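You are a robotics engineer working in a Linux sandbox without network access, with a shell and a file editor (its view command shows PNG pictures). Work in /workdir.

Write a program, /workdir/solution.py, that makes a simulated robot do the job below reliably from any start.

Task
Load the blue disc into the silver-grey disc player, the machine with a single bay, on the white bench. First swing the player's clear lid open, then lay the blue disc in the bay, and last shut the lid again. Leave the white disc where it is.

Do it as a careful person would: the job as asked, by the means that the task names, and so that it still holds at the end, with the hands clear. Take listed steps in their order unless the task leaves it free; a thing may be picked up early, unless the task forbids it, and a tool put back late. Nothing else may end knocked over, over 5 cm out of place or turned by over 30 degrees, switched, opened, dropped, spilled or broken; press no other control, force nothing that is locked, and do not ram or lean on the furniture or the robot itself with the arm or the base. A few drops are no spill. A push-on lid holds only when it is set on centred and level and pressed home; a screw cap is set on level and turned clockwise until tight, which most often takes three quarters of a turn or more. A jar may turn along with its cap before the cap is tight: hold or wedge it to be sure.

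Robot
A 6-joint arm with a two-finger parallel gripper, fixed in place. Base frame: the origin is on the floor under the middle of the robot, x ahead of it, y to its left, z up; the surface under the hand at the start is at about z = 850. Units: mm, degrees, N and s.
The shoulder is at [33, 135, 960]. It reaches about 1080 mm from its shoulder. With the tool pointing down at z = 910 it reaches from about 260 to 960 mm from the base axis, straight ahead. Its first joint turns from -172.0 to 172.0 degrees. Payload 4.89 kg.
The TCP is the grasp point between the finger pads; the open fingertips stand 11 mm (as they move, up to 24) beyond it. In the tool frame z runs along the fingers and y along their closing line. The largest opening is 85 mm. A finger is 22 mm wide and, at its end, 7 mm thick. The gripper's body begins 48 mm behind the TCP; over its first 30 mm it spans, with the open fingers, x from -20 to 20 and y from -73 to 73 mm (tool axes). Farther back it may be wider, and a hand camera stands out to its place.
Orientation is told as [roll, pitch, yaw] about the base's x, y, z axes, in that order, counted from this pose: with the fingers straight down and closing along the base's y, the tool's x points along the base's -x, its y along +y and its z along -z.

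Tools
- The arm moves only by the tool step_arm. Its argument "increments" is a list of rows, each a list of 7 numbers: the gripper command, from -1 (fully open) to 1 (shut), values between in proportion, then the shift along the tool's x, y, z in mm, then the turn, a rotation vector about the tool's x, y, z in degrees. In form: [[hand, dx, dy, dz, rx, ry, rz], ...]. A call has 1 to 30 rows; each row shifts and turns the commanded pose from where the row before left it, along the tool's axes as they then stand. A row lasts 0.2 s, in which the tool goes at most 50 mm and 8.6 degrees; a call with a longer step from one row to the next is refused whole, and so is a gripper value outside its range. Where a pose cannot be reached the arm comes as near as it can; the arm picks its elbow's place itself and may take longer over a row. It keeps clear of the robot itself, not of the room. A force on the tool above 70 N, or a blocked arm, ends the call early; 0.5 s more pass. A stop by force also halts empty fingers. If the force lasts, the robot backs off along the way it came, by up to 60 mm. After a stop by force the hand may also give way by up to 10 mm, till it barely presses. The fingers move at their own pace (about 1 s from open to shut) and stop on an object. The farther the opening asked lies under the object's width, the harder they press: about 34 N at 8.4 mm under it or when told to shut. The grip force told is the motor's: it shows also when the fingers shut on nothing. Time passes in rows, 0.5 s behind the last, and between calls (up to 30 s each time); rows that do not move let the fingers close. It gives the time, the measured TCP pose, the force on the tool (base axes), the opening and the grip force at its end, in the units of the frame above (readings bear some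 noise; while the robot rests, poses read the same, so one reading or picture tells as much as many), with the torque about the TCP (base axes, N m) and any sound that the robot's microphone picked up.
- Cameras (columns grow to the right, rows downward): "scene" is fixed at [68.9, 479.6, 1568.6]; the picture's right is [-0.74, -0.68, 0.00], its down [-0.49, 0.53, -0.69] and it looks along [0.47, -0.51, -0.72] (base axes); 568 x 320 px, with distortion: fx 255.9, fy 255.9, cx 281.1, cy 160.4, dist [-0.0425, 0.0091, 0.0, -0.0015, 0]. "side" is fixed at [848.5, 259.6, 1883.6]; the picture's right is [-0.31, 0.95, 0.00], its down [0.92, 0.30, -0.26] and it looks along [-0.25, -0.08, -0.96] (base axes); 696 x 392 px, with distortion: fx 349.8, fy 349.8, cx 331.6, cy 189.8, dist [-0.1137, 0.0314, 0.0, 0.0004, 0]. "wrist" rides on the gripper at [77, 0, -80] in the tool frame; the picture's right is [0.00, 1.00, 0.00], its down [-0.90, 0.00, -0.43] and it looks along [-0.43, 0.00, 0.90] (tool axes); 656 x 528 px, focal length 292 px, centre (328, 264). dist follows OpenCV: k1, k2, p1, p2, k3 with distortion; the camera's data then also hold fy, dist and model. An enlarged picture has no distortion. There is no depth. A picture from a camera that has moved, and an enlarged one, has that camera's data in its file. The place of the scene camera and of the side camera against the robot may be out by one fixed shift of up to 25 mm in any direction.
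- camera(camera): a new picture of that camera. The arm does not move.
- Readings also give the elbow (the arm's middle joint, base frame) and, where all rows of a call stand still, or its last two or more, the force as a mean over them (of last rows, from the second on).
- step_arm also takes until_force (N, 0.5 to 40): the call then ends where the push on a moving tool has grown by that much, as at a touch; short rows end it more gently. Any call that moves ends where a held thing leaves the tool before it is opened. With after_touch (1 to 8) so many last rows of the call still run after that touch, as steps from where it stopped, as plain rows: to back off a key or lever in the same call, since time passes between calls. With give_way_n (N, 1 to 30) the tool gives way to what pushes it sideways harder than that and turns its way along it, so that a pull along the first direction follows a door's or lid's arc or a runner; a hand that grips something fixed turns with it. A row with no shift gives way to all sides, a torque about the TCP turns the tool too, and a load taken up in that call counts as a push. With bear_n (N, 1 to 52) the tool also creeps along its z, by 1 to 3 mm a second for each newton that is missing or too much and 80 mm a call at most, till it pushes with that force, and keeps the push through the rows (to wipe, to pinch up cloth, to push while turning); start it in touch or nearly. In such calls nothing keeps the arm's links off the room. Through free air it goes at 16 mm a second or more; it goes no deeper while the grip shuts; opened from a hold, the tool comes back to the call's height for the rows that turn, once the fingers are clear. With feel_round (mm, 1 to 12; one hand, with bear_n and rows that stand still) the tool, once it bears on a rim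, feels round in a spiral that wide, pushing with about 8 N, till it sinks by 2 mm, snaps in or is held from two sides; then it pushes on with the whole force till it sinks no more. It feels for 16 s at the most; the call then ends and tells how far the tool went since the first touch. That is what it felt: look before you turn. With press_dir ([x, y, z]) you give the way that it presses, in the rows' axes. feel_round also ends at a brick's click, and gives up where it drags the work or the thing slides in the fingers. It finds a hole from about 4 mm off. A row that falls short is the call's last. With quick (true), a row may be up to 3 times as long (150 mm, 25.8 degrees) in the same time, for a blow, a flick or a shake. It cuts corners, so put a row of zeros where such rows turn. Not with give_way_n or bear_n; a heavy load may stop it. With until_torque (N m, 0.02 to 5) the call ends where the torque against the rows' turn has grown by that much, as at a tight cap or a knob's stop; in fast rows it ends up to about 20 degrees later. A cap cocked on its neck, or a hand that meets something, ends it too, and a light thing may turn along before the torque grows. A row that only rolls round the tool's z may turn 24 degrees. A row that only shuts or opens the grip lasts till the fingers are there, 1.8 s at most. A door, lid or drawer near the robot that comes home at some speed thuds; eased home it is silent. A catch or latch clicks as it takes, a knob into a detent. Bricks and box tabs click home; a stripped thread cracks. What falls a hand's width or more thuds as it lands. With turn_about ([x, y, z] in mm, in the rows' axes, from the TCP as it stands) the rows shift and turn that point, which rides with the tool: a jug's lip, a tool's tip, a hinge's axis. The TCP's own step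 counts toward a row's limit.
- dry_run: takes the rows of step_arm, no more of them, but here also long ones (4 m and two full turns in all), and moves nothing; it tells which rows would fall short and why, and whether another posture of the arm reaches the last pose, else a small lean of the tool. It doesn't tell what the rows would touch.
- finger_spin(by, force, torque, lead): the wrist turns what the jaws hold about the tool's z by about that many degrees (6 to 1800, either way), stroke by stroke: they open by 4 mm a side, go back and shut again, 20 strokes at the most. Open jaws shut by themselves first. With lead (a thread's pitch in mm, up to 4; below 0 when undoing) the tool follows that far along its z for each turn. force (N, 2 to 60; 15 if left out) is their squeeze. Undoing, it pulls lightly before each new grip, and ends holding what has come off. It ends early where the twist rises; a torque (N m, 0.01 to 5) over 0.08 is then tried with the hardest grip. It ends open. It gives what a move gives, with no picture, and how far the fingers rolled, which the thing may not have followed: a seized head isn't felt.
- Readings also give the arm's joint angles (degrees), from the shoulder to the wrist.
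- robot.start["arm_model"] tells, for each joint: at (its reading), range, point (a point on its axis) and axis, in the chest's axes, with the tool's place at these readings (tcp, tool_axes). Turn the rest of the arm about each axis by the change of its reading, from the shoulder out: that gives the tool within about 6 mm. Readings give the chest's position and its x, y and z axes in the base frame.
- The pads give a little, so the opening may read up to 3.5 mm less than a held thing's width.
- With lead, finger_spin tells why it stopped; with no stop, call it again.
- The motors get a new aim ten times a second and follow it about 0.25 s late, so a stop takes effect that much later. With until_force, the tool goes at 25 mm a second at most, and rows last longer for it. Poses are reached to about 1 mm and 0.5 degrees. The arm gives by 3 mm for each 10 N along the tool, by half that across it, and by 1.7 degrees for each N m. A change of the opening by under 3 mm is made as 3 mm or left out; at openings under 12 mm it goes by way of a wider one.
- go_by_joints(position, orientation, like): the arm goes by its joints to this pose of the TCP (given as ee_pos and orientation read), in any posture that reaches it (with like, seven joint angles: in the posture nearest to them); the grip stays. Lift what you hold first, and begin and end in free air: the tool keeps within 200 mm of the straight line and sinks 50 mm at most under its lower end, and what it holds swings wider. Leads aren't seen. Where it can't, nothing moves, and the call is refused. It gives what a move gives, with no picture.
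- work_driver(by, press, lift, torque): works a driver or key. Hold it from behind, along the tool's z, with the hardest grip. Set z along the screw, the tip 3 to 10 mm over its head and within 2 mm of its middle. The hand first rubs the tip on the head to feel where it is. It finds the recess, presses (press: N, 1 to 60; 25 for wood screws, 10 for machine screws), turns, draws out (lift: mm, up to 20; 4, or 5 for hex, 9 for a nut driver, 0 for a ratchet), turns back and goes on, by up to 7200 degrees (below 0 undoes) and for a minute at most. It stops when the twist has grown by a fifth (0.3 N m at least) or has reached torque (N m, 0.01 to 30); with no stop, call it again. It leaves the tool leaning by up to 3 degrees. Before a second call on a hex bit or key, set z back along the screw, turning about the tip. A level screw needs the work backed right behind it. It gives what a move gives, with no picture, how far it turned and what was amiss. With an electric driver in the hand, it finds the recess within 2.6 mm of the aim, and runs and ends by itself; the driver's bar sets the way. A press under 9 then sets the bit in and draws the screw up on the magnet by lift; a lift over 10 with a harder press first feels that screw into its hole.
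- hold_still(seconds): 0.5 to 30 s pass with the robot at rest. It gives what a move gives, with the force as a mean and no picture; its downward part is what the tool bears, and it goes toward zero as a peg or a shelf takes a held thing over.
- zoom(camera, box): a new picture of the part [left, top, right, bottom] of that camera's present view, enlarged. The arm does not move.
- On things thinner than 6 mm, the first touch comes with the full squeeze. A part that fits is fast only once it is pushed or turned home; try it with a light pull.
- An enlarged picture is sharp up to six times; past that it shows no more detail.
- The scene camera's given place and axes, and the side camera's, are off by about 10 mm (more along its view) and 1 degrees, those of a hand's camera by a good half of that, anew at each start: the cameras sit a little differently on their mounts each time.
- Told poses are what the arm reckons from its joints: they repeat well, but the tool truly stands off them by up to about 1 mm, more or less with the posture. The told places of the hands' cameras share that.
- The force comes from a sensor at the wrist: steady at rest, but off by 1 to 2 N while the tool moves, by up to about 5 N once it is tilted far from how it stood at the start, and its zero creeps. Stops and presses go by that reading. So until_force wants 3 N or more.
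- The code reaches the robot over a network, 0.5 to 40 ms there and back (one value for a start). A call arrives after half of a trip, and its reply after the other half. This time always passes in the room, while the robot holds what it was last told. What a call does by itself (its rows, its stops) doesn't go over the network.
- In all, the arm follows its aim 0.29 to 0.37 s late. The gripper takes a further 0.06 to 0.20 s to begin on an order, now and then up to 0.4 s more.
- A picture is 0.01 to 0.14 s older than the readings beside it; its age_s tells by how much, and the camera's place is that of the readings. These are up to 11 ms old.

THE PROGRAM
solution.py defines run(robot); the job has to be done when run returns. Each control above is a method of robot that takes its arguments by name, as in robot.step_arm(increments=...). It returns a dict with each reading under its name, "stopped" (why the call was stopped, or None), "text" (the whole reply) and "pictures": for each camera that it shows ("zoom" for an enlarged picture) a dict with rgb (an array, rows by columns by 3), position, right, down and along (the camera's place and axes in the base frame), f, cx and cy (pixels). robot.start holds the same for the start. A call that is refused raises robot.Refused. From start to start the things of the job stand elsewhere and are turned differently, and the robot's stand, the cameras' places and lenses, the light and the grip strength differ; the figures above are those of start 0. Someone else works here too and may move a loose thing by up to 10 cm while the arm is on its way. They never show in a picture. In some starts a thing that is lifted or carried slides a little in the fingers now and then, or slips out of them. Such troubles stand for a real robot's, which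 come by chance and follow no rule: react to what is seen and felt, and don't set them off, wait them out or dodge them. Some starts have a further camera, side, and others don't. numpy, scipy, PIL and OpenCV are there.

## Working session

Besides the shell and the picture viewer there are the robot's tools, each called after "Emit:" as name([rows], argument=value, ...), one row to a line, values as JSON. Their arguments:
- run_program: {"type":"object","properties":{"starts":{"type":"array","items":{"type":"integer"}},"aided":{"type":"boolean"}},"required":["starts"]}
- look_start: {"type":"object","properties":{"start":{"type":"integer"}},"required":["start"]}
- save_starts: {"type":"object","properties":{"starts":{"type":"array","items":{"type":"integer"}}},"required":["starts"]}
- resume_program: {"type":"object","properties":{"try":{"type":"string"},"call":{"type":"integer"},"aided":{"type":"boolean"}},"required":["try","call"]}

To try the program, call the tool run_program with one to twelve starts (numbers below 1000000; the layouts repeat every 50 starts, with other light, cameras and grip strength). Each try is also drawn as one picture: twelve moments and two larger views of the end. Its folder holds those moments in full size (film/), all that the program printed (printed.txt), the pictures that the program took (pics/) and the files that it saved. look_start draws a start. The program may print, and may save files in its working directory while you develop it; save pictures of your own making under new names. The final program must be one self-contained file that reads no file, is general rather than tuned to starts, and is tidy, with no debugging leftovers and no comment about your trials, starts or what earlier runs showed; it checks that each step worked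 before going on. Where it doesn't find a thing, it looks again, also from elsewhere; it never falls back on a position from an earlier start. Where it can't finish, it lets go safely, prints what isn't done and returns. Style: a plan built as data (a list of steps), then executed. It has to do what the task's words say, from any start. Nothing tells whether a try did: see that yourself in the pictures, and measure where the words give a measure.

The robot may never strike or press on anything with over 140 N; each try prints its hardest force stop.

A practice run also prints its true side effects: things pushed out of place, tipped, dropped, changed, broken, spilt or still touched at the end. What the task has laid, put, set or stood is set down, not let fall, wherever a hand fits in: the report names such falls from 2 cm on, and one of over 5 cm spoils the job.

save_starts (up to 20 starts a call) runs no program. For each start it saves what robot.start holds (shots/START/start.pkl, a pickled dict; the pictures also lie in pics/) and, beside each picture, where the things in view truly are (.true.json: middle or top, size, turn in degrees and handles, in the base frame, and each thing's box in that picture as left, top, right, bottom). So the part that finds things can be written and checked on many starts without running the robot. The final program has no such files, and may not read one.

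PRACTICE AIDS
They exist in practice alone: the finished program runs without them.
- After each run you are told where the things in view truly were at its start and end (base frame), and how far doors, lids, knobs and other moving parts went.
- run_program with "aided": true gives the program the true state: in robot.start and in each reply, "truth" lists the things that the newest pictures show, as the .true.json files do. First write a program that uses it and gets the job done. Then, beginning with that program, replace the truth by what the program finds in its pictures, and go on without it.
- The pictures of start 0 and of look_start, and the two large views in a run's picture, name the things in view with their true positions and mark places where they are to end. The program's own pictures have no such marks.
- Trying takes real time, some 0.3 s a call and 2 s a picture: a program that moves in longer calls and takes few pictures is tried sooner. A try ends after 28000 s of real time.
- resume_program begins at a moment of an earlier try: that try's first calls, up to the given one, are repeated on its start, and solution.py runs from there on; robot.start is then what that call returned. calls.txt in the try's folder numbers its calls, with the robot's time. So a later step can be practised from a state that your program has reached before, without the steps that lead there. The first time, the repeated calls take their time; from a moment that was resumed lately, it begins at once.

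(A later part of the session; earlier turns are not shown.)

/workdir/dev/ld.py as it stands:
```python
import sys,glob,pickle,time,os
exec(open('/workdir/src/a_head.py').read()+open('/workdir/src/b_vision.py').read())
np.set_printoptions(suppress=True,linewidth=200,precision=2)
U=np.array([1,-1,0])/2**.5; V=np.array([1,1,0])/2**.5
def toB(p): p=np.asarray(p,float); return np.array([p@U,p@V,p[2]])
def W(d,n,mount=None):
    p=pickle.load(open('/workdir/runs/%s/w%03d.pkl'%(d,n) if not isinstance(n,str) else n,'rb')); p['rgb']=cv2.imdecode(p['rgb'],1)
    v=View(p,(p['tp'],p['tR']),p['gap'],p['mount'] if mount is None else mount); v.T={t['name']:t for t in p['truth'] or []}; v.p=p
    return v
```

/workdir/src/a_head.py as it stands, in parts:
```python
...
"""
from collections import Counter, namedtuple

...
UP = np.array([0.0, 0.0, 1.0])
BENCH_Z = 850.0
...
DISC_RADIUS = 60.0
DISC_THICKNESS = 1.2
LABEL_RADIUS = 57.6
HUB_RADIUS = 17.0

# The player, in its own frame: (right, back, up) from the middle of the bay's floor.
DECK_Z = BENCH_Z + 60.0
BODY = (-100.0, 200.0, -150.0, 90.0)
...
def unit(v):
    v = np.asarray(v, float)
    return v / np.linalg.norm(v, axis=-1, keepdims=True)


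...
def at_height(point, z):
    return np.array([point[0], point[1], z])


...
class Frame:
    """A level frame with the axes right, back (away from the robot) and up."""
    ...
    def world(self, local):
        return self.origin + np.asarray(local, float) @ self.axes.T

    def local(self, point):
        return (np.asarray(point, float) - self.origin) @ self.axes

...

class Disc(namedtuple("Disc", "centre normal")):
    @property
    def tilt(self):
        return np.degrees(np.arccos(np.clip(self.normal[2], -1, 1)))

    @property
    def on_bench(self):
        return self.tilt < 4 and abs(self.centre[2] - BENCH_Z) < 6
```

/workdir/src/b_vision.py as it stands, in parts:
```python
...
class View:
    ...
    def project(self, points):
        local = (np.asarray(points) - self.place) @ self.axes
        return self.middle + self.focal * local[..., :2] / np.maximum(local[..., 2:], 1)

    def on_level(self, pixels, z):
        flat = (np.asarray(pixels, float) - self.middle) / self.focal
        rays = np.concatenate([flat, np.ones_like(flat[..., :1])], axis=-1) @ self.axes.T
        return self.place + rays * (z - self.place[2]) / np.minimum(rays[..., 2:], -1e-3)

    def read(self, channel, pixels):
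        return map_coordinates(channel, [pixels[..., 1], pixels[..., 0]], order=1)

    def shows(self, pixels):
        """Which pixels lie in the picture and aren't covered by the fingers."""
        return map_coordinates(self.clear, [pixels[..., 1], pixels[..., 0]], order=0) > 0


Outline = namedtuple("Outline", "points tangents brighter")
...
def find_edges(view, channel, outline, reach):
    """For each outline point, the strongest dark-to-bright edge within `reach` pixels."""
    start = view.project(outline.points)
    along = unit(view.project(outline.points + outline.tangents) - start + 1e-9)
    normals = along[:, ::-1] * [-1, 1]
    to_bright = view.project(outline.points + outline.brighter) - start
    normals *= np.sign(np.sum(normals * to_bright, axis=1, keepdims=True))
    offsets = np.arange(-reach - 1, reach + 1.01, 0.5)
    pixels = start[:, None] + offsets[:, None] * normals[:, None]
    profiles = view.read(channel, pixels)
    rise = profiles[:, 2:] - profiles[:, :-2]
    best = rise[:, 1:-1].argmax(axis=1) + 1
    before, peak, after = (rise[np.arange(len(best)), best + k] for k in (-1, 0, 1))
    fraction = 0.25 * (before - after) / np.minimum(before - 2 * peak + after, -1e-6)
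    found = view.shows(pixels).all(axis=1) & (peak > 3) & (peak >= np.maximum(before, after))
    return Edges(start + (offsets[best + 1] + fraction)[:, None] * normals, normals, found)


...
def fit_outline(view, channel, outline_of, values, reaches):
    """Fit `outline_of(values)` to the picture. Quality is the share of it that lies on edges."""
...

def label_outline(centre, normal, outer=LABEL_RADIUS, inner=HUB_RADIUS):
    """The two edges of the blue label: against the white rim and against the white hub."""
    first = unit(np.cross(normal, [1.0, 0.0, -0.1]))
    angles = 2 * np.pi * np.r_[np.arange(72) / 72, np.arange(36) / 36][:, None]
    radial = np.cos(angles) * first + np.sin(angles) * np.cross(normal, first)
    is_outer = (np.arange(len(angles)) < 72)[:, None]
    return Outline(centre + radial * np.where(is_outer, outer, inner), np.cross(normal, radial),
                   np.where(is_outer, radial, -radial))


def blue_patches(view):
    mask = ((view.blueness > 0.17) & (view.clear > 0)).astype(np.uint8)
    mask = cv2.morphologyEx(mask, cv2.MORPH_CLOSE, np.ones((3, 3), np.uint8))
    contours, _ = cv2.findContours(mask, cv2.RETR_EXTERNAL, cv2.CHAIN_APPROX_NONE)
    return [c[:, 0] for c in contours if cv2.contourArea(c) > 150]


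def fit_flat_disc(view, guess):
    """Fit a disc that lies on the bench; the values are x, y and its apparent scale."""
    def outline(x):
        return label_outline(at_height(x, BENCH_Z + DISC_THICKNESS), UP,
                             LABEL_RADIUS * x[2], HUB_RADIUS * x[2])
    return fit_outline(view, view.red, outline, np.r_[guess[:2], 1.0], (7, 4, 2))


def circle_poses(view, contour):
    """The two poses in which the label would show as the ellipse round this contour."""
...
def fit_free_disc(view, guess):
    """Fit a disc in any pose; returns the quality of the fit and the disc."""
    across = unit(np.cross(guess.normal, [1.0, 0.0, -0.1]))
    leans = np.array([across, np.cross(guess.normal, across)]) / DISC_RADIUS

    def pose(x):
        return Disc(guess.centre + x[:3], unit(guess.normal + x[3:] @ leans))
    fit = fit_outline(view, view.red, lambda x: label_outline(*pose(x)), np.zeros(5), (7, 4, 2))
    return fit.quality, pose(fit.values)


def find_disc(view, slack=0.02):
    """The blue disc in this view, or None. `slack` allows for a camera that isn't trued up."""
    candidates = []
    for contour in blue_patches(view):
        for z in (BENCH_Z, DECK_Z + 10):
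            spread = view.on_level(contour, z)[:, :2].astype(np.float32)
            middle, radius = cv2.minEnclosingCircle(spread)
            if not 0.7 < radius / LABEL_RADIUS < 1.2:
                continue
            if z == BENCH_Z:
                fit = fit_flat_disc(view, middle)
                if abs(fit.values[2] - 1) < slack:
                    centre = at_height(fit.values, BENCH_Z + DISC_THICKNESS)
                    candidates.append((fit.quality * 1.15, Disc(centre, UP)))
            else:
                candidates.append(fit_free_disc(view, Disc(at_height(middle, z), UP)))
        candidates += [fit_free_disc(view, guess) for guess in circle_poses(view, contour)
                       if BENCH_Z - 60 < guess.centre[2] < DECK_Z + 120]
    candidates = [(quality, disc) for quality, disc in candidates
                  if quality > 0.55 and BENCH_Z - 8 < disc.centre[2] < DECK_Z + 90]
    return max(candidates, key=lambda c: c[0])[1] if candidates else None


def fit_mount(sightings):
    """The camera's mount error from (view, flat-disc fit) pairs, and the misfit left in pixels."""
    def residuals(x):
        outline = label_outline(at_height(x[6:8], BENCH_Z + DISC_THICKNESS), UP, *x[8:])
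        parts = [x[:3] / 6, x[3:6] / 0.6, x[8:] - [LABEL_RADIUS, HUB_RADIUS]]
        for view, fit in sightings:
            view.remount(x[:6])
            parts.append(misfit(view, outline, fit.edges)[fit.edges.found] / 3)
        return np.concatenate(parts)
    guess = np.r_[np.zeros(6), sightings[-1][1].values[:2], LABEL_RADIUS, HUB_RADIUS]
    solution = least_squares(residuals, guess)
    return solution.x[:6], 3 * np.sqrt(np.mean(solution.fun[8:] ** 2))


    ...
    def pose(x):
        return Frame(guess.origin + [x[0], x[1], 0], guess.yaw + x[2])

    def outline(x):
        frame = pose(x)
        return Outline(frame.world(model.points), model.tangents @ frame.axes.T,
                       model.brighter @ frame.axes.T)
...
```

Emit:
run_program(starts=[50,51,52,53,54,55,56,57,58,59,60,61])

```text
start 50: the program ran to its end; ended at 146 s after 97 calls; force stops 0; side effects: none; picture: runs/019_start50/film.png
truly, at the start (base frame, mm): player lid middle [870.0, 234.0, 936.0], turned to -0.0 degrees (shut 0.0, open 100.0); master disc middle [635.0, 89.0, 851.0], turned -23.0 degrees; player bay top [873.0, 237.0, 910.0], turned -45.0 degrees; copier power switch middle [428.0, 494.0, 931.0], slid to 0.0 (shut 0.0, open 14.0)
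truly, at the end (base frame, mm): player lid middle [870.0, 234.0, 936.0], turned to -0.0 degrees (shut 0.0, open 100.0); master disc middle [874.0, 237.0, 919.0], turned 3.0 degrees; player bay top [873.0, 237.0, 910.0], turned -45.0 degrees; player skip button middle [787.0, 151.0, 913.0], slid to -0.0 (shut 0.0, open 3.0); player stop button middle [822.0, 115.0, 913.0], slid to -0.0 (shut 0.0, open 3.0); player play button middle [752.0, 186.0, 913.0], slid to -0.0 (shut 0.0, open 3.0); disc player middle [887.0, 180.0, 891.0], turned -45.0 degrees; player power switch middle [978.0, 139.0, 916.0], slid to 0.0 (shut 0.0, open 14.0); player mains cord middle [1016.0, 285.0, 876.0]; copier start button middle [590.0, 336.0, 928.0], slid to -0.0 (shut 0.0, open 3.0); disc copy lid middle [669.0, 438.0, 951.0], turned to -0.0 degrees (shut 0.0, open 100.0); player mains plug middle [1104.0, 290.0, 905.0], turned -45.0 degrees
truly, parts that move: player lid turns from 0 (shut) to 100 (open) degrees: -0 at the start, -0 to 95.9 on the way, -0 at the end; copier power switch slides from 0 (shut) to 14 (open) mm: 0 at the start, 0 to 0 on the way, 0 at the end; player play button slides from 0 (shut) to 3 (open) mm: -0 at the start, -0 to -0 on the way, -0 at the end; player skip button slides from 0 (shut) to 3 (open) mm: -0 at the start, -0 to -0 on the way, -0 at the end; player stop button slides from 0 (shut) to 3 (open) mm: -0 at the start, -0 to -0 on the way, -0 at the end; copier start button slides from 0 (shut) to 3 (open) mm: -0 at the start, -0 to -0 on the way, -0 at the end; disc copy lid turns from 0 (shut) to 100 (open) degrees: -0 at the start, -0 to -0 on the way, -0 at the end; player power switch slides from 0 (shut) to 14 (open) mm: 0 at the start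, 0 to 0 on the way, 0 at the end
The blue disc is in the player and the lid is shut.

start 51: the program ran to its end; ended at 157 s after 106 calls; force stops 0; side effects: none; picture: runs/019_start51/film.png
truly, at the start (base frame, mm): player lid middle [799.0, 234.0, 936.0], turned to -0.0 degrees (shut 0.0, open 100.0); master disc middle [501.0, 50.0, 851.0], turned 143.0 degrees; player bay top [802.0, 237.0, 910.0], turned -45.0 degrees
truly, at the end (base frame, mm): player lid middle [799.0, 234.0, 936.0], turned to -0.0 degrees (shut 0.0, open 100.0); master disc middle [803.0, 238.0, 919.0], turned 168.0 degrees; player bay top [803.0, 237.0, 910.0], turned -45.0 degrees; player skip button middle [716.0, 151.0, 913.0], slid to -0.0 (shut 0.0, open 3.0); player stop button middle [752.0, 116.0, 913.0], slid to -0.0 (shut 0.0, open 3.0); player play button middle [681.0, 186.0, 913.0], slid to -0.0 (shut 0.0, open 3.0); disc player middle [817.0, 181.0, 891.0], turned -45.0 degrees; player power switch middle [907.0, 140.0, 916.0], slid to 0.0 (shut 0.0, open 14.0); player mains cord middle [946.0, 286.0, 876.0]; copier start button middle [520.0, 336.0, 928.0], slid to -0.0 (shut 0.0, open 3.0); disc copy lid middle [598.0, 438.0, 951.0], turned to -0.0 degrees (shut 0.0, open 100.0); player mains plug middle [1033.0, 291.0, 905.0], turned -45.0 degrees
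truly, parts that move: player lid turns from 0 (shut) to 100 (open) degrees: -0 at the start, -0 to 95.9 on the way, -0 at the end; player play button slides from 0 (shut) to 3 (open) mm: -0 at the start, -0 to -0 on the way, -0 at the end; player skip button slides from 0 (shut) to 3 (open) mm: -0 at the start, -0 to -0 on the way, -0 at the end; player stop button slides from 0 (shut) to 3 (open) mm: -0 at the start, -0 to -0 on the way, -0 at the end; copier start button slides from 0 (shut) to 3 (open) mm: -0 at the start, -0 to -0 on the way, -0 at the end; store bench second drawer slides from 0 (shut) to 360 (open) mm: 0 at the start, 0 to 0 on the way, 0 at the end; disc copy lid turns from 0 (shut) to 100 (open) degrees: -0 at the start, -0 to -0 on the way, -0 at the end; player power switch slides from 0 (shut) to 14 (open) mm: 0 at the start, 0 to 0 on the way, 0 at the end
The blue disc is in the player and the lid is shut.

start 52: the program ran to its end; ended at 149 s after 98 calls; force stops 0; side effects: none; picture: runs/019_start52/film.png
truly, at the start (base frame, mm): player lid middle [799.0, 234.0, 936.0], turned to -0.0 degrees (shut 0.0, open 100.0); master disc middle [682.0, 12.0, 851.0], turned -141.0 degrees; player bay top [802.0, 237.0, 910.0], turned -45.0 degrees; copier power switch middle [357.0, 494.0, 931.0], slid to 0.0 (shut 0.0, open 14.0)
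truly, at the end (base frame, mm): player lid middle [800.0, 234.0, 936.0], turned to -0.0 degrees (shut 0.0, open 100.0); master disc middle [803.0, 237.0, 919.0], turned -115.0 degrees; player bay top [803.0, 237.0, 910.0], turned -45.0 degrees; player skip button middle [716.0, 151.0, 913.0], slid to -0.0 (shut 0.0, open 3.0); player stop button middle [752.0, 116.0, 913.0], slid to -0.0 (shut 0.0, open 3.0); player play button middle [681.0, 186.0, 913.0], slid to -0.0 (shut 0.0, open 3.0); disc player middle [817.0, 181.0, 891.0], turned -45.0 degrees; player power switch middle [907.0, 140.0, 916.0], slid to 0.0 (shut 0.0, open 14.0); player mains cord middle [946.0, 286.0, 876.0]; copier start button middle [520.0, 336.0, 928.0], slid to -0.0 (shut 0.0, open 3.0); disc copy lid middle [598.0, 438.0, 951.0], turned to -0.0 degrees (shut 0.0, open 100.0); player mains plug middle [1033.0, 291.0, 905.0], turned -45.0 degrees
truly, parts that move: player lid turns from 0 (shut) to 100 (open) degrees: -0 at the start, -0 to 96.2 on the way, -0 at the end; copier power switch slides from 0 (shut) to 14 (open) mm: 0 at the start, 0 to 0 on the way, 0 at the end; player stop button slides from 0 (shut) to 3 (open) mm: -0 at the start, -0 to -0 on the way, -0 at the end; player skip button slides from 0 (shut) to 3 (open) mm: -0 at the start, -0 to -0 on the way, -0 at the end; player play button slides from 0 (shut) to 3 (open) mm: -0 at the start, -0 to -0 on the way, -0 at the end; player power switch slides from 0 (shut) to 14 (open) mm: 0 at the start, 0 to 0 on the way, 0 at the end; copier start button slides from 0 (shut) to 3 (open) mm: -0 at the start, -0 to -0 on the way, -0 at the end; store bench second drawer slides from 0 (shut) to 360 (open) mm: 0 at the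 start, 0 to 0 on the way, 0 at the end
The blue disc is in the player and the lid is shut.

start 53: the program ran to its end; ended at 147 s after 97 calls; force stops 0; side effects: none; picture: runs/019_start53/film.png
truly, at the start (base frame, mm): player lid middle [799.0, 305.0, 936.0], turned to -0.0 degrees (shut 0.0, open 100.0); master disc middle [566.0, 76.0, 851.0], turned -93.0 degrees; player bay top [802.0, 308.0, 910.0], turned -45.0 degrees
truly, at the end (base frame, mm): player lid middle [799.0, 305.0, 936.0], turned to -0.0 degrees (shut 0.0, open 100.0); master disc middle [803.0, 308.0, 919.0], turned -66.0 degrees; player bay top [803.0, 308.0, 910.0], turned -45.0 degrees; player skip button middle [716.0, 222.0, 913.0], slid to -0.0 (shut 0.0, open 3.0); player stop button middle [752.0, 186.0, 913.0], slid to -0.0 (shut 0.0, open 3.0); player play button middle [681.0, 257.0, 913.0], slid to -0.0 (shut 0.0, open 3.0); disc player middle [817.0, 251.0, 891.0], turned -45.0 degrees; player power switch middle [907.0, 210.0, 916.0], slid to 0.0 (shut 0.0, open 14.0); player mains cord middle [946.0, 356.0, 876.0]; copier start button middle [520.0, 407.0, 928.0], slid to -0.0 (shut 0.0, open 3.0); disc copy lid middle [598.0, 509.0, 951.0], turned to -0.0 degrees (shut 0.0, open 100.0); player mains plug middle [1033.0, 361.0, 905.0], turned -45.0 degrees
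truly, parts that move: player lid turns from 0 (shut) to 100 (open) degrees: -0 at the start, -0 to 97.1 on the way, -0 at the end; player skip button slides from 0 (shut) to 3 (open) mm: -0 at the start, -0 to -0 on the way, -0 at the end; player stop button slides from 0 (shut) to 3 (open) mm: -0 at the start, -0 to -0 on the way, -0 at the end; player play button slides from 0 (shut) to 3 (open) mm: -0 at the start, -0 to -0 on the way, -0 at the end; copier start button slides from 0 (shut) to 3 (open) mm: -0 at the start, -0 to -0 on the way, -0 at the end; store bench second drawer slides from 0 (shut) to 360 (open) mm: 0 at the start, 0 to 0 on the way, 0 at the end; player power switch slides from 0 (shut) to 14 (open) mm: 0 at the start, 0 to 0 on the way, 0 at the end; disc copy lid turns from 0 (shut) to 100 (open) degrees: -0 at the start, -0 to -0 on the way, -0 at the end
The blue disc is in the player and the lid is shut.

start 54: the program ran to its end; ended at 145 s after 97 calls; force stops 0; side effects: none; picture: runs/019_start54/film.png
truly, at the start (base frame, mm): player lid middle [799.0, 305.0, 936.0], turned to -0.0 degrees (shut 0.0, open 100.0); master disc middle [558.0, 89.0, 851.0], turned 67.0 degrees; player bay top [802.0, 308.0, 910.0], turned -45.0 degrees; player play button middle [681.0, 257.0, 913.0], slid to -0.0 (shut 0.0, open 3.0); player skip button middle [716.0, 222.0, 913.0], slid to -0.0 (shut 0.0, open 3.0); player stop button middle [752.0, 186.0, 913.0], slid to -0.0 (shut 0.0, open 3.0)
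truly, at the end (base frame, mm): player lid middle [799.0, 305.0, 936.0], turned to -0.0 degrees (shut 0.0, open 100.0); master disc middle [803.0, 307.0, 919.0], turned 92.0 degrees; player bay top [803.0, 308.0, 910.0], turned -45.0 degrees; player skip button middle [716.0, 222.0, 913.0], slid to -0.0 (shut 0.0, open 3.0); player stop button middle [752.0, 186.0, 913.0], slid to -0.0 (shut 0.0, open 3.0); player play button middle [681.0, 257.0, 913.0], slid to -0.0 (shut 0.0, open 3.0); disc player middle [817.0, 251.0, 891.0], turned -45.0 degrees; player power switch middle [907.0, 210.0, 916.0], slid to 0.0 (shut 0.0, open 14.0); player mains cord middle [946.0, 356.0, 876.0]; copier start button middle [520.0, 407.0, 928.0], slid to -0.0 (shut 0.0, open 3.0); disc copy lid middle [598.0, 509.0, 951.0], turned to -0.0 degrees (shut 0.0, open 100.0); player mains plug middle [1033.0, 361.0, 905.0], turned -45.0 degrees
truly, parts that move: player lid turns from 0 (shut) to 100 (open) degrees: -0 at the start, -0 to 96.2 on the way, -0 at the end; player play button slides from 0 (shut) to 3 (open) mm: -0 at the start, -0 to -0 on the way, -0 at the end; player skip button slides from 0 (shut) to 3 (open) mm: -0 at the start, -0 to -0 on the way, -0 at the end; player stop button slides from 0 (shut) to 3 (open) mm: -0 at the start, -0 to -0 on the way, -0 at the end; copier start button slides from 0 (shut) to 3 (open) mm: -0 at the start, -0 to -0 on the way, -0 at the end; store bench second drawer slides from 0 (shut) to 360 (open) mm: 0 at the start, 0 to 0 on the way, 0 at the end; player power switch slides from 0 (shut) to 14 (open) mm: 0 at the start, 0 to 0 on the way, 0 at the end; disc copy lid turns from 0 (shut) to 100 (open) degrees: -0 at the start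, -0 to -0 on the way, -0 at the end
The blue disc is in the player and the lid is shut.

start 55: the program ran to its end; ended at 161 s after 104 calls; force stops 0; side effects: none; picture: runs/019_start55/film.png
truly, at the start (base frame, mm): player lid middle [764.0, 199.0, 936.0], turned to -0.0 degrees (shut 0.0, open 100.0); master disc middle [677.0, -148.0, 851.0], turned 157.0 degrees; player bay top [767.0, 202.0, 910.0], turned -45.0 degrees
truly, at the end (base frame, mm): player lid middle [764.0, 199.0, 936.0], turned to -0.0 degrees (shut 0.0, open 100.0); master disc middle [767.0, 202.0, 919.0], turned -180.0 degrees; player bay top [767.0, 202.0, 910.0], turned -45.0 degrees; player skip button middle [681.0, 116.0, 913.0], slid to -0.0 (shut 0.0, open 3.0); player stop button middle [716.0, 80.0, 913.0], slid to -0.0 (shut 0.0, open 3.0); player play button middle [646.0, 151.0, 913.0], slid to -0.0 (shut 0.0, open 3.0); disc player middle [781.0, 145.0, 891.0], turned -45.0 degrees; player power switch middle [872.0, 104.0, 916.0], slid to 0.0 (shut 0.0, open 14.0); player mains cord middle [910.0, 250.0, 876.0]; copier start button middle [484.0, 301.0, 928.0], slid to -0.0 (shut 0.0, open 3.0); disc copy lid middle [562.0, 403.0, 951.0], turned to -0.0 degrees (shut 0.0, open 100.0); player mains plug middle [997.0, 255.0, 905.0], turned -45.0 degrees
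truly, parts that move: player lid turns from 0 (shut) to 100 (open) degrees: -0 at the start, -0 to 95.4 on the way, -0 at the end; player stop button slides from 0 (shut) to 3 (open) mm: -0 at the start, -0 to -0 on the way, -0 at the end; player skip button slides from 0 (shut) to 3 (open) mm: -0 at the start, -0 to -0 on the way, -0 at the end; player play button slides from 0 (shut) to 3 (open) mm: -0 at the start, -0 to -0 on the way, -0 at the end; player power switch slides from 0 (shut) to 14 (open) mm: 0 at the start, 0 to 0 on the way, 0 at the end; store bench second drawer slides from 0 (shut) to 360 (open) mm: 0 at the start, 0 to 0 on the way, 0 at the end; copier start button slides from 0 (shut) to 3 (open) mm: -0 at the start, -0 to -0 on the way, -0 at the end; store bench third drawer slides from 0 (shut) to 360 (open) mm: 0 at the start, 0 to 0 on the way, 0 at the end
w19 disc [-10.6  16.    9. ] tilt 9.8
The blue disc is in the player and the lid is shut.

start 56: the program ran to its end; ended at 166 s after 115 calls; force stops 0; side effects: none; picture: runs/019_start56/film.png
truly, at the start (base frame, mm): player lid middle [799.0, 234.0, 936.0], turned to -0.0 degrees (shut 0.0, open 100.0); master disc middle [705.0, -164.0, 851.0], turned 131.0 degrees; player bay top [802.0, 237.0, 910.0], turned -45.0 degrees
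truly, at the end (base frame, mm): player lid middle [799.0, 234.0, 936.0], turned to -0.0 degrees (shut 0.0, open 100.0); master disc middle [803.0, 237.0, 919.0], turned 157.0 degrees; player bay top [803.0, 237.0, 910.0], turned -45.0 degrees; player skip button middle [716.0, 151.0, 913.0], slid to -0.0 (shut 0.0, open 3.0); player stop button middle [752.0, 116.0, 913.0], slid to -0.0 (shut 0.0, open 3.0); player play button middle [681.0, 186.0, 913.0], slid to -0.0 (shut 0.0, open 3.0); disc player middle [817.0, 181.0, 891.0], turned -45.0 degrees; player power switch middle [907.0, 140.0, 916.0], slid to -0.0 (shut 0.0, open 14.0); player mains cord middle [946.0, 286.0, 876.0]; copier start button middle [520.0, 336.0, 928.0], slid to -0.0 (shut 0.0, open 3.0); disc copy lid middle [598.0, 438.0, 951.0], turned to -0.0 degrees (shut 0.0, open 100.0); player mains plug middle [1033.0, 291.0, 905.0], turned -45.0 degrees
truly, parts that move: player lid turns from 0 (shut) to 100 (open) degrees: -0 at the start, -0 to 94.8 on the way, -0 at the end; player stop button slides from 0 (shut) to 3 (open) mm: -0 at the start, -0 to -0 on the way, -0 at the end; player skip button slides from 0 (shut) to 3 (open) mm: -0 at the start, -0 to -0 on the way, -0 at the end; player play button slides from 0 (shut) to 3 (open) mm: -0 at the start, -0 to -0 on the way, -0 at the end; player power switch slides from 0 (shut) to 14 (open) mm: 0 at the start, 0 to 0 on the way, -0 at the end; store bench second drawer slides from 0 (shut) to 360 (open) mm: 0 at the start, 0 to 0 on the way, 0 at the end; store bench third drawer slides from 0 (shut) to 360 (open) mm: 0 at the start, 0 to 0 on the way, 0 at the end; copier start button slides from 0 (shut) to 3 (open) mm: -0 at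 the start, -0 to -0 on the way, -0 at the end
The blue disc is in the player and the lid is shut.

start 57: the program ran to its end; ended at 153 s after 104 calls; force stops 0; side effects: none; picture: runs/019_start57/film.png
truly, at the start (base frame, mm): player lid middle [799.0, 234.0, 936.0], turned to -0.0 degrees (shut 0.0, open 100.0); master disc middle [554.0, 45.0, 851.0], turned -9.0 degrees; player bay top [802.0, 237.0, 910.0], turned -45.0 degrees
truly, at the end (base frame, mm): player lid middle [800.0, 234.0, 936.0], turned to -0.0 degrees (shut 0.0, open 100.0); master disc middle [803.0, 237.0, 919.0], turned 17.0 degrees; player bay top [803.0, 237.0, 910.0], turned -45.0 degrees; player skip button middle [716.0, 151.0, 913.0], slid to -0.0 (shut 0.0, open 3.0); player stop button middle [752.0, 116.0, 913.0], slid to -0.0 (shut 0.0, open 3.0); player play button middle [681.0, 186.0, 913.0], slid to -0.0 (shut 0.0, open 3.0); disc player middle [817.0, 181.0, 891.0], turned -45.0 degrees; player power switch middle [907.0, 140.0, 916.0], slid to 0.0 (shut 0.0, open 14.0); player mains cord middle [946.0, 286.0, 876.0]; copier start button middle [520.0, 336.0, 928.0], slid to -0.0 (shut 0.0, open 3.0); disc copy lid middle [598.0, 438.0, 951.0], turned to -0.0 degrees (shut 0.0, open 100.0); player mains plug middle [1033.0, 291.0, 905.0], turned -45.0 degrees
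truly, parts that move: player lid turns from 0 (shut) to 100 (open) degrees: -0 at the start, -0 to 96 on the way, -0 at the end; player play button slides from 0 (shut) to 3 (open) mm: -0 at the start, -0 to -0 on the way, -0 at the end; player skip button slides from 0 (shut) to 3 (open) mm: -0 at the start, -0 to -0 on the way, -0 at the end; player stop button slides from 0 (shut) to 3 (open) mm: -0 at the start, -0 to -0 on the way, -0 at the end; copier start button slides from 0 (shut) to 3 (open) mm: -0 at the start, -0 to -0 on the way, -0 at the end; store bench second drawer slides from 0 (shut) to 360 (open) mm: 0 at the start, 0 to 0 on the way, 0 at the end; player power switch slides from 0 (shut) to 14 (open) mm: 0 at the start, 0 to 0 on the way, 0 at the end; disc copy lid turns from 0 (shut) to 100 (open) degrees: -0 at the start, -0 to -0 on the way, -0 at the end
w19 disc [-3.2  1.4 11.1] tilt 10.5
The blue disc is in the player and the lid is shut.

start 58: the program ran to its end; ended at 163 s after 112 calls; force stops 0; side effects: none; picture: runs/019_start58/film.png
truly, at the start (base frame, mm): player lid middle [799.0, 234.0, 936.0], turned to -0.0 degrees (shut 0.0, open 100.0); master disc middle [439.0, 93.0, 851.0], turned 170.0 degrees; player bay top [802.0, 237.0, 910.0], turned -45.0 degrees; player play button middle [681.0, 186.0, 913.0], slid to -0.0 (shut 0.0, open 3.0); copier start button middle [520.0, 336.0, 928.0], slid to -0.0 (shut 0.0, open 3.0); player skip button middle [716.0, 151.0, 913.0], slid to -0.0 (shut 0.0, open 3.0); blank disc middle [364.0, 223.0, 851.0], turned -45.0 degrees; player stop button middle [752.0, 116.0, 913.0], slid to -0.0 (shut 0.0, open 3.0)
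truly, at the end (base frame, mm): player lid middle [800.0, 234.0, 936.0], turned to -0.0 degrees (shut 0.0, open 100.0); master disc middle [804.0, 237.0, 919.0], turned -169.0 degrees; player bay top [803.0, 237.0, 910.0], turned -45.0 degrees; player skip button middle [716.0, 151.0, 913.0], slid to -0.0 (shut 0.0, open 3.0); player stop button middle [752.0, 116.0, 913.0], slid to -0.0 (shut 0.0, open 3.0); player play button middle [681.0, 186.0, 913.0], slid to -0.0 (shut 0.0, open 3.0); disc player middle [817.0, 181.0, 891.0], turned -45.0 degrees; player power switch middle [907.0, 140.0, 916.0], slid to 0.0 (shut 0.0, open 14.0); player mains cord middle [946.0, 286.0, 876.0]; copier start button middle [520.0, 336.0, 928.0], slid to -0.0 (shut 0.0, open 3.0); disc copy lid middle [598.0, 438.0, 951.0], turned to -0.0 degrees (shut 0.0, open 100.0); player mains plug middle [1033.0, 291.0, 905.0], turned -45.0 degrees
truly, parts that move: player lid turns from 0 (shut) to 100 (open) degrees: -0 at the start, -0 to 96 on the way, -0 at the end; player play button slides from 0 (shut) to 3 (open) mm: -0 at the start, -0 to -0 on the way, -0 at the end; copier start button slides from 0 (shut) to 3 (open) mm: -0 at the start, -0 to -0 on the way, -0 at the end; player skip button slides from 0 (shut) to 3 (open) mm: -0 at the start, -0 to -0 on the way, -0 at the end; player stop button slides from 0 (shut) to 3 (open) mm: -0 at the start, -0 to -0 on the way, -0 at the end; disc copy lid turns from 0 (shut) to 100 (open) degrees: -0 at the start, -0 to -0 on the way, -0 at the end; store bench second drawer slides from 0 (shut) to 360 (open) mm: 0 at the start, 0 to 0 on the way, 0 at the end; copier power switch slides from 0 (shut) to 14 (open) mm: 0 at the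 start, 0 to 0 on the way, 0 at the end
The blue disc is in the player and the lid is shut.

start 59: the program ran to its end; ended at 169 s after 115 calls; force stops 0; side effects: none; picture: runs/019_start59/film.png
truly, at the start (base frame, mm): player lid middle [835.0, 270.0, 936.0], turned to -0.0 degrees (shut 0.0, open 100.0); master disc middle [807.0, -135.0, 851.0], turned -153.0 degrees; player bay top [838.0, 273.0, 910.0], turned -45.0 degrees
truly, at the end (base frame, mm): player lid middle [835.0, 270.0, 936.0], turned to -0.0 degrees (shut 0.0, open 100.0); master disc middle [838.0, 273.0, 919.0], turned -125.0 degrees; player bay top [838.0, 273.0, 910.0], turned -45.0 degrees; player skip button middle [752.0, 186.0, 913.0], slid to -0.0 (shut 0.0, open 3.0); player stop button middle [787.0, 151.0, 913.0], slid to -0.0 (shut 0.0, open 3.0); player play button middle [716.0, 222.0, 913.0], slid to -0.0 (shut 0.0, open 3.0); disc player middle [852.0, 216.0, 891.0], turned -45.0 degrees; player power switch middle [943.0, 175.0, 916.0], slid to 0.0 (shut 0.0, open 14.0); player mains cord middle [981.0, 321.0, 876.0]; copier start button middle [555.0, 371.0, 928.0], slid to -0.0 (shut 0.0, open 3.0); disc copy lid middle [633.0, 474.0, 951.0], turned to -0.0 degrees (shut 0.0, open 100.0); player mains plug middle [1068.0, 326.0, 905.0], turned -45.0 degrees
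truly, parts that move: player lid turns from 0 (shut) to 100 (open) degrees: -0 at the start, -0 to 94.8 on the way, -0 at the end; player stop button slides from 0 (shut) to 3 (open) mm: -0 at the start, -0 to -0 on the way, -0 at the end; player skip button slides from 0 (shut) to 3 (open) mm: -0 at the start, -0 to -0 on the way, -0 at the end; player play button slides from 0 (shut) to 3 (open) mm: -0 at the start, -0 to -0 on the way, -0 at the end; player power switch slides from 0 (shut) to 14 (open) mm: 0 at the start, 0 to 0 on the way, 0 at the end; store bench third drawer slides from 0 (shut) to 360 (open) mm: 0 at the start, 0 to 0 on the way, 0 at the end; store bench second drawer slides from 0 (shut) to 360 (open) mm: 0 at the start, 0 to 0 on the way, 0 at the end; copier start button slides from 0 (shut) to 3 (open) mm: -0 at the start, -0 to -0 on the way, -0 at the end
The blue disc is in the player and the lid is shut.

start 60: the program ran to its end; ended at 152 s after 104 calls; force stops 0; side effects: none; picture: runs/019_start60/film.png
truly, at the start (base frame, mm): player lid middle [764.0, 269.0, 936.0], turned to -0.0 degrees (shut 0.0, open 100.0); master disc middle [644.0, -39.0, 851.0], turned 53.0 degrees; player bay top [767.0, 273.0, 910.0], turned -45.0 degrees; copier start button middle [484.0, 371.0, 928.0], slid to -0.0 (shut 0.0, open 3.0); player play button middle [646.0, 222.0, 913.0], slid to -0.0 (shut 0.0, open 3.0); player skip button middle [681.0, 186.0, 913.0], slid to -0.0 (shut 0.0, open 3.0); blank disc middle [329.0, 258.0, 851.0], turned -45.0 degrees; disc copy lid middle [562.0, 474.0, 951.0], turned to -0.0 degrees (shut 0.0, open 100.0)
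truly, at the end (base frame, mm): player lid middle [764.0, 270.0, 936.0], turned to -0.0 degrees (shut 0.0, open 100.0); master disc middle [767.0, 272.0, 919.0], turned 80.0 degrees; player bay top [767.0, 273.0, 910.0], turned -45.0 degrees; player skip button middle [681.0, 186.0, 913.0], slid to -0.0 (shut 0.0, open 3.0); player stop button middle [716.0, 151.0, 913.0], slid to -0.0 (shut 0.0, open 3.0); player play button middle [646.0, 222.0, 913.0], slid to -0.0 (shut 0.0, open 3.0); disc player middle [781.0, 216.0, 891.0], turned -45.0 degrees; player power switch middle [872.0, 175.0, 916.0], slid to 0.0 (shut 0.0, open 14.0); player mains cord middle [910.0, 321.0, 876.0]; copier start button middle [484.0, 371.0, 928.0], slid to -0.0 (shut 0.0, open 3.0); disc copy lid middle [562.0, 474.0, 951.0], turned to -0.0 degrees (shut 0.0, open 100.0); player mains plug middle [997.0, 326.0, 905.0], turned -45.0 degrees
truly, parts that move: player lid turns from 0 (shut) to 100 (open) degrees: -0 at the start, -0 to 95.5 on the way, -0 at the end; copier start button slides from 0 (shut) to 3 (open) mm: -0 at the start, -0 to -0 on the way, -0 at the end; player play button slides from 0 (shut) to 3 (open) mm: -0 at the start, -0 to -0 on the way, -0 at the end; player skip button slides from 0 (shut) to 3 (open) mm: -0 at the start, -0 to -0 on the way, -0 at the end; disc copy lid turns from 0 (shut) to 100 (open) degrees: -0 at the start, -0 to -0 on the way, -0 at the end; player stop button slides from 0 (shut) to 3 (open) mm: -0 at the start, -0 to -0 on the way, -0 at the end; player power switch slides from 0 (shut) to 14 (open) mm: 0 at the start, 0 to 0 on the way, 0 at the end; store bench second drawer slides from 0 (shut) to 360 (open) mm: 0 at the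 start, 0 to 0 on the way, 0 at the end
w19 disc [-2.7  2.4 12.2] tilt 10.5
The blue disc is in the player and the lid is shut.

start 61: the program ran to its end; ended at 146 s after 97 calls; force stops 0; side effects: none; picture: runs/019_start61/film.png
truly, at the start (base frame, mm): player lid middle [800.0, 234.0, 936.0], turned to -0.0 degrees (shut 0.0, open 100.0); master disc middle [588.0, -6.0, 851.0], turned 135.0 degrees; player bay top [803.0, 237.0, 910.0], turned -45.0 degrees
truly, at the end (base frame, mm): player lid middle [800.0, 234.0, 936.0], turned to -0.0 degrees (shut 0.0, open 100.0); master disc middle [802.0, 236.0, 919.0], turned 158.0 degrees; player bay top [803.0, 237.0, 910.0], turned -45.0 degrees; player skip button middle [716.0, 151.0, 913.0], slid to -0.0 (shut 0.0, open 3.0); player stop button middle [752.0, 115.0, 913.0], slid to -0.0 (shut 0.0, open 3.0); player play button middle [681.0, 186.0, 913.0], slid to -0.0 (shut 0.0, open 3.0); disc player middle [817.0, 180.0, 891.0], turned -45.0 degrees; player power switch middle [907.0, 139.0, 916.0], slid to -0.0 (shut 0.0, open 14.0); player mains cord middle [946.0, 285.0, 876.0]; copier start button middle [520.0, 336.0, 928.0], slid to -0.0 (shut 0.0, open 3.0); disc copy lid middle [598.0, 438.0, 951.0], turned to -0.0 degrees (shut 0.0, open 100.0); player mains plug middle [1033.0, 290.0, 905.0], turned -45.0 degrees
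truly, parts that move: player lid turns from 0 (shut) to 100 (open) degrees: -0 at the start, -0 to 95.2 on the way, -0 at the end; player skip button slides from 0 (shut) to 3 (open) mm: -0 at the start, -0 to -0 on the way, -0 at the end; player stop button slides from 0 (shut) to 3 (open) mm: -0 at the start, -0 to -0 on the way, -0 at the end; player play button slides from 0 (shut) to 3 (open) mm: -0 at the start, -0 to -0 on the way, -0 at the end; copier start button slides from 0 (shut) to 3 (open) mm: -0 at the start, -0 to -0 on the way, -0 at the end; player power switch slides from 0 (shut) to 14 (open) mm: 0 at the start, 0 to 0 on the way, -0 at the end; store bench second drawer slides from 0 (shut) to 360 (open) mm: 0 at the start, 0 to 0 on the way, 0 at the end; disc copy lid turns from 0 (shut) to 100 (open) degrees: -0 at the start, -0 to -0 on the way, -0 at the end
The blue disc is in the player and the lid is shut.
```

```bash
cd /workdir && cp -r src src_v1 && python3 - <<'E'
p='src/a_head.py'; s=open(p).read()
s=s.replace("HUB_RADIUS = 17.0\n","HUB_RADIUS = 17.0\nHOLE_RADIUS = 7.5\n")
s=s.replace('''class Disc(namedtuple("Disc", "centre normal")):
    @property
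    def tilt(self):
        return np.degrees(np.arccos(np.clip(self.normal[2], -1, 1)))
''','''class Disc(namedtuple("Disc", "centre normal")):
    """The blue disc's pose; `normal` points out of its label."""

    @property
    def flipped(self):
        return self.normal[2] < 0

    @property
    def top(self):
        return -self.normal if self.flipped else self.normal

    @property
    def tilt(self):
        return np.degrees(np.arccos(min(self.top[2], 1)))
''')
open(p,'w').write(s)

p='src/b_vision.py'; s=open(p).read()
s=s.replace('''    """For each outline point, the strongest dark-to-bright edge within `reach` pixels."""''',
'''    """For each outline point, the strongest edge within `reach` pixels that is brighter on the
    expected side, or on either side where none is given."""''')
s=s.replace('''    normals *= np.sign(np.sum(normals * to_bright, axis=1, keepdims=True))
''','''    side = np.sign(np.sum(normals * to_bright, axis=1, keepdims=True))
''')
s=s.replace('''    rise = profiles[:, 2:] - profiles[:, :-2]
''','''    rise = profiles[:, 2:] - profiles[:, :-2]
    rise = np.where(side == 0, np.abs(rise), side * rise)
''')
a=s.index("def label_outline"); b=s.index("def blue_patches")
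s=s[:a]+'''def spokes(normals, count):
    """Evenly spread directions in the planes with these normals."""
    first = unit(np.cross(normals, [1.0, 0.0, -0.1]))[..., None, :]
    angles = 2 * np.pi * np.arange(count)[:, None] / count
    return np.cos(angles) * first + np.sin(angles) * np.cross(np.asarray(normals)[..., None, :], first)


def ring_outline(disc, outer, inner):
    """The two edges of a dark ring on the disc."""
    wide, narrow = spokes(disc.normal, 72), spokes(disc.normal, 36)
    return Outline(disc.centre + np.r_[outer * wide, inner * narrow],
                   np.cross(disc.normal, np.r_[wide, narrow]), np.r_[wide, -narrow])


def face_outline(disc, scale=1.0):
    """The edges of the blue label, or the rim and hole of the silver side, whichever is up."""
    if not disc.flipped:
        return ring_outline(disc, LABEL_RADIUS * scale, HUB_RADIUS * scale)
    return ring_outline(disc, DISC_RADIUS * scale, HOLE_RADIUS * scale)._replace(brighter=0)


def flat_disc(place, normal=UP):
    return Disc(at_height(place, BENCH_Z + DISC_THICKNESS), normal)


'''+s[b:]
s=s.replace('''    def outline(x):
        return label_outline(at_height(x, BENCH_Z + DISC_THICKNESS), UP,
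                             LABEL_RADIUS * x[2], HUB_RADIUS * x[2])
    return fit_outline(view, view.red, outline, np.r_[guess[:2], 1.0], (7, 4, 2))
''','''    return fit_outline(view, view.red, lambda x: face_outline(flat_disc(x, guess.normal), x[2]),
                       np.r_[guess.centre[:2], 1.0], (7, 4, 2))
''')
s=s.replace('''    across = unit(np.cross(guess.normal, [1.0, 0.0, -0.1]))
    leans = np.array([across, np.cross(guess.normal, across)]) / DISC_RADIUS
''','''    leans = spokes(guess.normal, 4)[:2] / DISC_RADIUS
''')
s=s.replace("lambda x: label_outline(*pose(x))","lambda x: face_outline(pose(x))")
a=s.index("def find_disc"); b=s.index("def fit_mount")
s=s[:a]+'''def best_disc(view, guesses, slack):
    """The best of these guesses once fitted, or None; a flat one is preferred."""
    candidates = []
    for guess in guesses:
        if guess.on_bench:
            guess = flat_disc(guess.centre, np.sign(guess.normal[2]) * UP)
            fit = fit_flat_disc(view, guess)
            if abs(fit.values[2] - 1) < slack:
                candidates.append((fit.quality * 1.15, flat_disc(fit.values, guess.normal)))
        elif BENCH_Z - 60 < guess.centre[2] < DECK_Z + 120:
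            candidates.append(fit_free_disc(view, guess))
    candidates = [(quality, disc) for quality, disc in candidates
                  if quality > 0.55 and BENCH_Z - 8 < disc.centre[2] < DECK_Z + 90]
    return max(candidates, key=lambda c: c[0])[1] if candidates else None


def find_disc(view, slack=0.02):
    """The blue disc in this view, or None. `slack` allows for a camera that isn't trued up."""
    guesses = []
    for contour in blue_patches(view):
        guesses += circle_poses(view, contour)
        for z in (BENCH_Z, DECK_Z + 10):
            middle, radius = cv2.minEnclosingCircle(view.on_level(contour, z)[:, :2].astype(np.float32))
            if 0.7 < radius / LABEL_RADIUS < 1.2:
                guesses.append(Disc(at_height(middle, z), UP))
    return best_disc(view, guesses, slack)


def is_plain(view, disc):
    """Whether the face is free of print, as the silver side is and the white disc isn't."""
    rings = np.arange(14, 54, 1.5)[:, None, None] * spokes(disc.normal, 120)
    pixels = view.project(disc.centre + rings)
    contrast = view.read(view.grey / (cv2.GaussianBlur(view.grey, (0, 0), 4) + 1), pixels)
    return np.percentile(contrast[view.shows(pixels)], 2) > 0.9


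def find_flipped_disc(view, player):
    """The disc with its silver side up, on the bench or leaning on the player's front; or None."""
    poses = [([v, BENCH_Z - DECK_Z], [0, -1]) for v in np.arange(-450, BODY[2] - 55, 5)]
    for tilt in np.radians(np.arange(10, 86, 4)):
        along = np.array([np.cos(tilt), np.sin(tilt)])
        span = min((DECK_Z - BENCH_Z) / along[1], 2 * DISC_RADIUS)
        foot = np.array([BODY[2] - span * along[0], BENCH_Z - DECK_Z])
        poses.append((foot + DISC_RADIUS * along, [along[1], -along[0]]))
    poses = np.array([([u, *c], [0, *n]) for u in np.arange(-250, 400, 5) for c, n in poses])
    centres, normals = player.world(poses[:, 0]), poses[:, 1] @ player.axes.T
    inner, outer = (view.project(centres[:, None] + (DISC_RADIUS + d) * spokes(normals, 32))
                    for d in (-5, 5))
    contrast = np.abs(np.log((view.read(view.red, inner) + 8) / (view.read(view.red, outer) + 8)))
    scores = (np.minimum(contrast, 0.1) * (view.shows(inner) & view.shows(outer))).sum(axis=1)
    guesses = (Disc(centres[i], normals[i]) for i in np.argsort(-scores)[:60])
    disc = best_disc(view, list(itertools.islice(filter(lambda g: is_plain(view, g), guesses), 6)), 0.02)
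    return disc if disc and disc.flipped and is_plain(view, disc) else None


'''+s[b:]
s=s.replace("outline = label_outline(at_height(x[6:8], BENCH_Z + DISC_THICKNESS), UP, *x[8:])","outline = ring_outline(flat_disc(x[6:8]), *x[8:])")
open(p,'w').write(s)
p='src/a_head.py'; s=open(p).read()
s=s.replace("from collections","import itertools\nfrom collections")
open(p,'w').write(s)
E
cat > dev/t_flip.py <<'E'
exec(open('/workdir/dev/ld.py').read())
for d,ns in [('016_start22',range(21,32)),('016_start23',range(26,36)),('016_start25',range(21,31)),('016_start26',range(19,29))]:
    pl=None
    for n in range(9,40):
        T=W(d,n).T
        if 'player bay' in T: pl=Frame(T['player bay']['top'],-45); break
    for n in ns:
        v=W(d,n); t0=time.time(); r=find_flipped_disc(v,pl); t=v.T.get('master disc'); b=v.T.get('blank disc')
        print(d,n,'%.1fs'%(time.time()-t0),r and (pl.local(r.centre).round(1),round(r.tilt,1)),'| true',t and (pl.local(t['centre']).round(),t['tilt']), 'blank' if b else '', 'blue' if find_disc(v) else '')
E
python3 dev/t_flip.py
```

```text
016_start22 21 0.2s None | true (array([ -88., -248.,  -59.]), 180)  
016_start22 22 0.3s (array([ -88.5, -248.1,  -58.8]), np.float64(0.0)) | true (array([ -88., -248.,  -59.]), 180) blank 
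016_start22 23 0.5s (array([ -88.7, -248. ,  -58.8]), np.float64(0.0)) | true (array([ -88., -248.,  -59.]), 180)  
016_start22 24 0.4s (array([ -88.8, -248.4,  -58.8]), np.float64(0.0)) | true (array([ -88., -248.,  -59.]), 180)  
016_start22 25 0.5s (array([ -89.2, -248.2,  -58.8]), np.float64(0.0)) | true (array([ -88., -248.,  -59.]), 180) blank 
016_start22 26 0.3s None | true (array([ -88., -248.,  -59.]), 180)  
016_start22 27 0.5s (array([ -89.1, -248.7,  -58.8]), np.float64(0.0)) | true (array([ -88., -248.,  -59.]), 180)  
016_start22 28 0.7s (array([ -88.9, -249.1,  -58.8]), np.float64(0.0)) | true (array([ -88., -248.,  -59.]), 180)  
016_start22 29 0.3s None | true (array([ -88., -248.,  -59.]), 180)  
016_start22 30 0.3s (array([ -89.8, -248.4,  -58.8]), np.float64(0.0)) | true (array([ -88., -248.,  -59.]), 180)  
016_start22 31 0.4s None | true (array([ -88., -248.,  -59.]), 180)  
016_start23 26 0.3s None | true (array([  -3., -184.,  -24.]), 144)  
016_start23 27 0.7s (array([  -2.6, -183.7,  -23.6]), np.float64(36.1)) | true (array([  -3., -184.,  -24.]), 144) blank 
016_start23 28 0.6s (array([  -2.9, -184.1,  -22.6]), np.float64(36.2)) | true (array([  -3., -184.,  -24.]), 144)  
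016_start23 29 0.5s (array([  -3.2, -183.3,  -24.6]), np.float64(36.7)) | true (array([  -3., -184.,  -24.]), 144)  
016_start23 30 0.6s (array([  -3.2, -183.7,  -23. ]), np.float64(36.9)) | true (array([  -3., -184.,  -24.]), 144) blank 
016_start23 31 0.2s None | true (array([  -3., -184.,  -24.]), 144)  
016_start23 32 0.4s (array([  -3.2, -183.5,  -23.3]), np.float64(36.8)) | true (array([  -3., -184.,  -24.]), 144)  
016_start23 33 0.5s (array([  -3.7, -186.8,  -20.4]), np.float64(41.1)) | true (array([  -3., -184.,  -24.]), 144)  
016_start23 34 0.4s (array([  -3.4, -183.3,  -23. ]), np.float64(36.9)) | true (array([  -3., -184.,  -24.]), 144)  
016_start23 35 0.4s (array([  -3.3, -183.4,  -23.6]), np.float64(36.3)) | true (array([  -3., -184.,  -24.]), 144)  
016_start25 21 0.2s None | true (array([  22., -257.,  -59.]), 180)  
016_start25 22 0.3s (array([  22.3, -255.8,  -58.8]), np.float64(0.0)) | true (array([  22., -257.,  -59.]), 180) blank 
016_start25 23 0.3s (array([  22.3, -255.6,  -58.8]), np.float64(0.0)) | true (array([  22., -257.,  -59.]), 180)  
016_start25 24 0.6s (array([  22.7, -255.9,  -58.8]), np.float64(0.0)) | true (array([  22., -257.,  -59.]), 180)  
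016_start25 25 0.6s (array([  21.7, -255.4,  -58.8]), np.float64(0.0)) | true (array([  22., -257.,  -59.]), 180) blank 
016_start25 26 0.3s None | true (array([  22., -257.,  -59.]), 180)  
016_start25 27 0.4s None | true (array([  22., -257.,  -59.]), 180)  
016_start25 28 0.3s None | true (array([  22., -257.,  -59.]), 180)  
016_start25 29 0.5s None | true (array([  22., -257.,  -59.]), 180)  
016_start25 30 0.4s None | true (array([  22., -257.,  -59.]), 180)  
016_start26 19 0.6s None | true (array([  36., -255.,  -59.]), 180)  
016_start26 20 0.3s (array([  35.3, -256.7,  -58.8]), np.float64(0.0)) | true (array([  36., -255.,  -59.]), 180) blank 
016_start26 21 0.6s (array([  34.9, -256.4,  -58.8]), np.float64(0.0)) | true (array([  36., -255.,  -59.]), 180)  
016_start26 22 0.4s (array([  34.8, -256.4,  -58.8]), np.float64(0.0)) | true (array([  36., -255.,  -59.]), 180)  
016_start26 23 0.3s (array([  34.6, -256.7,  -58.8]), np.float64(0.0)) | true (array([  36., -255.,  -59.]), 180) blank 
016_start26 24 0.4s None | true (array([  36., -255.,  -59.]), 180)  
016_start26 25 0.3s None | true (array([  36., -255.,  -59.]), 180)  
016_start26 26 0.3s None | true (array([  36., -255.,  -59.]), 180)  
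016_start26 27 0.3s None | true (array([  36., -255.,  -59.]), 180)  
016_start26 28 0.3s (array([  34.8, -256.4,  -58.8]), np.float64(0.0)) | true (array([  36., -255.,  -59.]), 180)  
```

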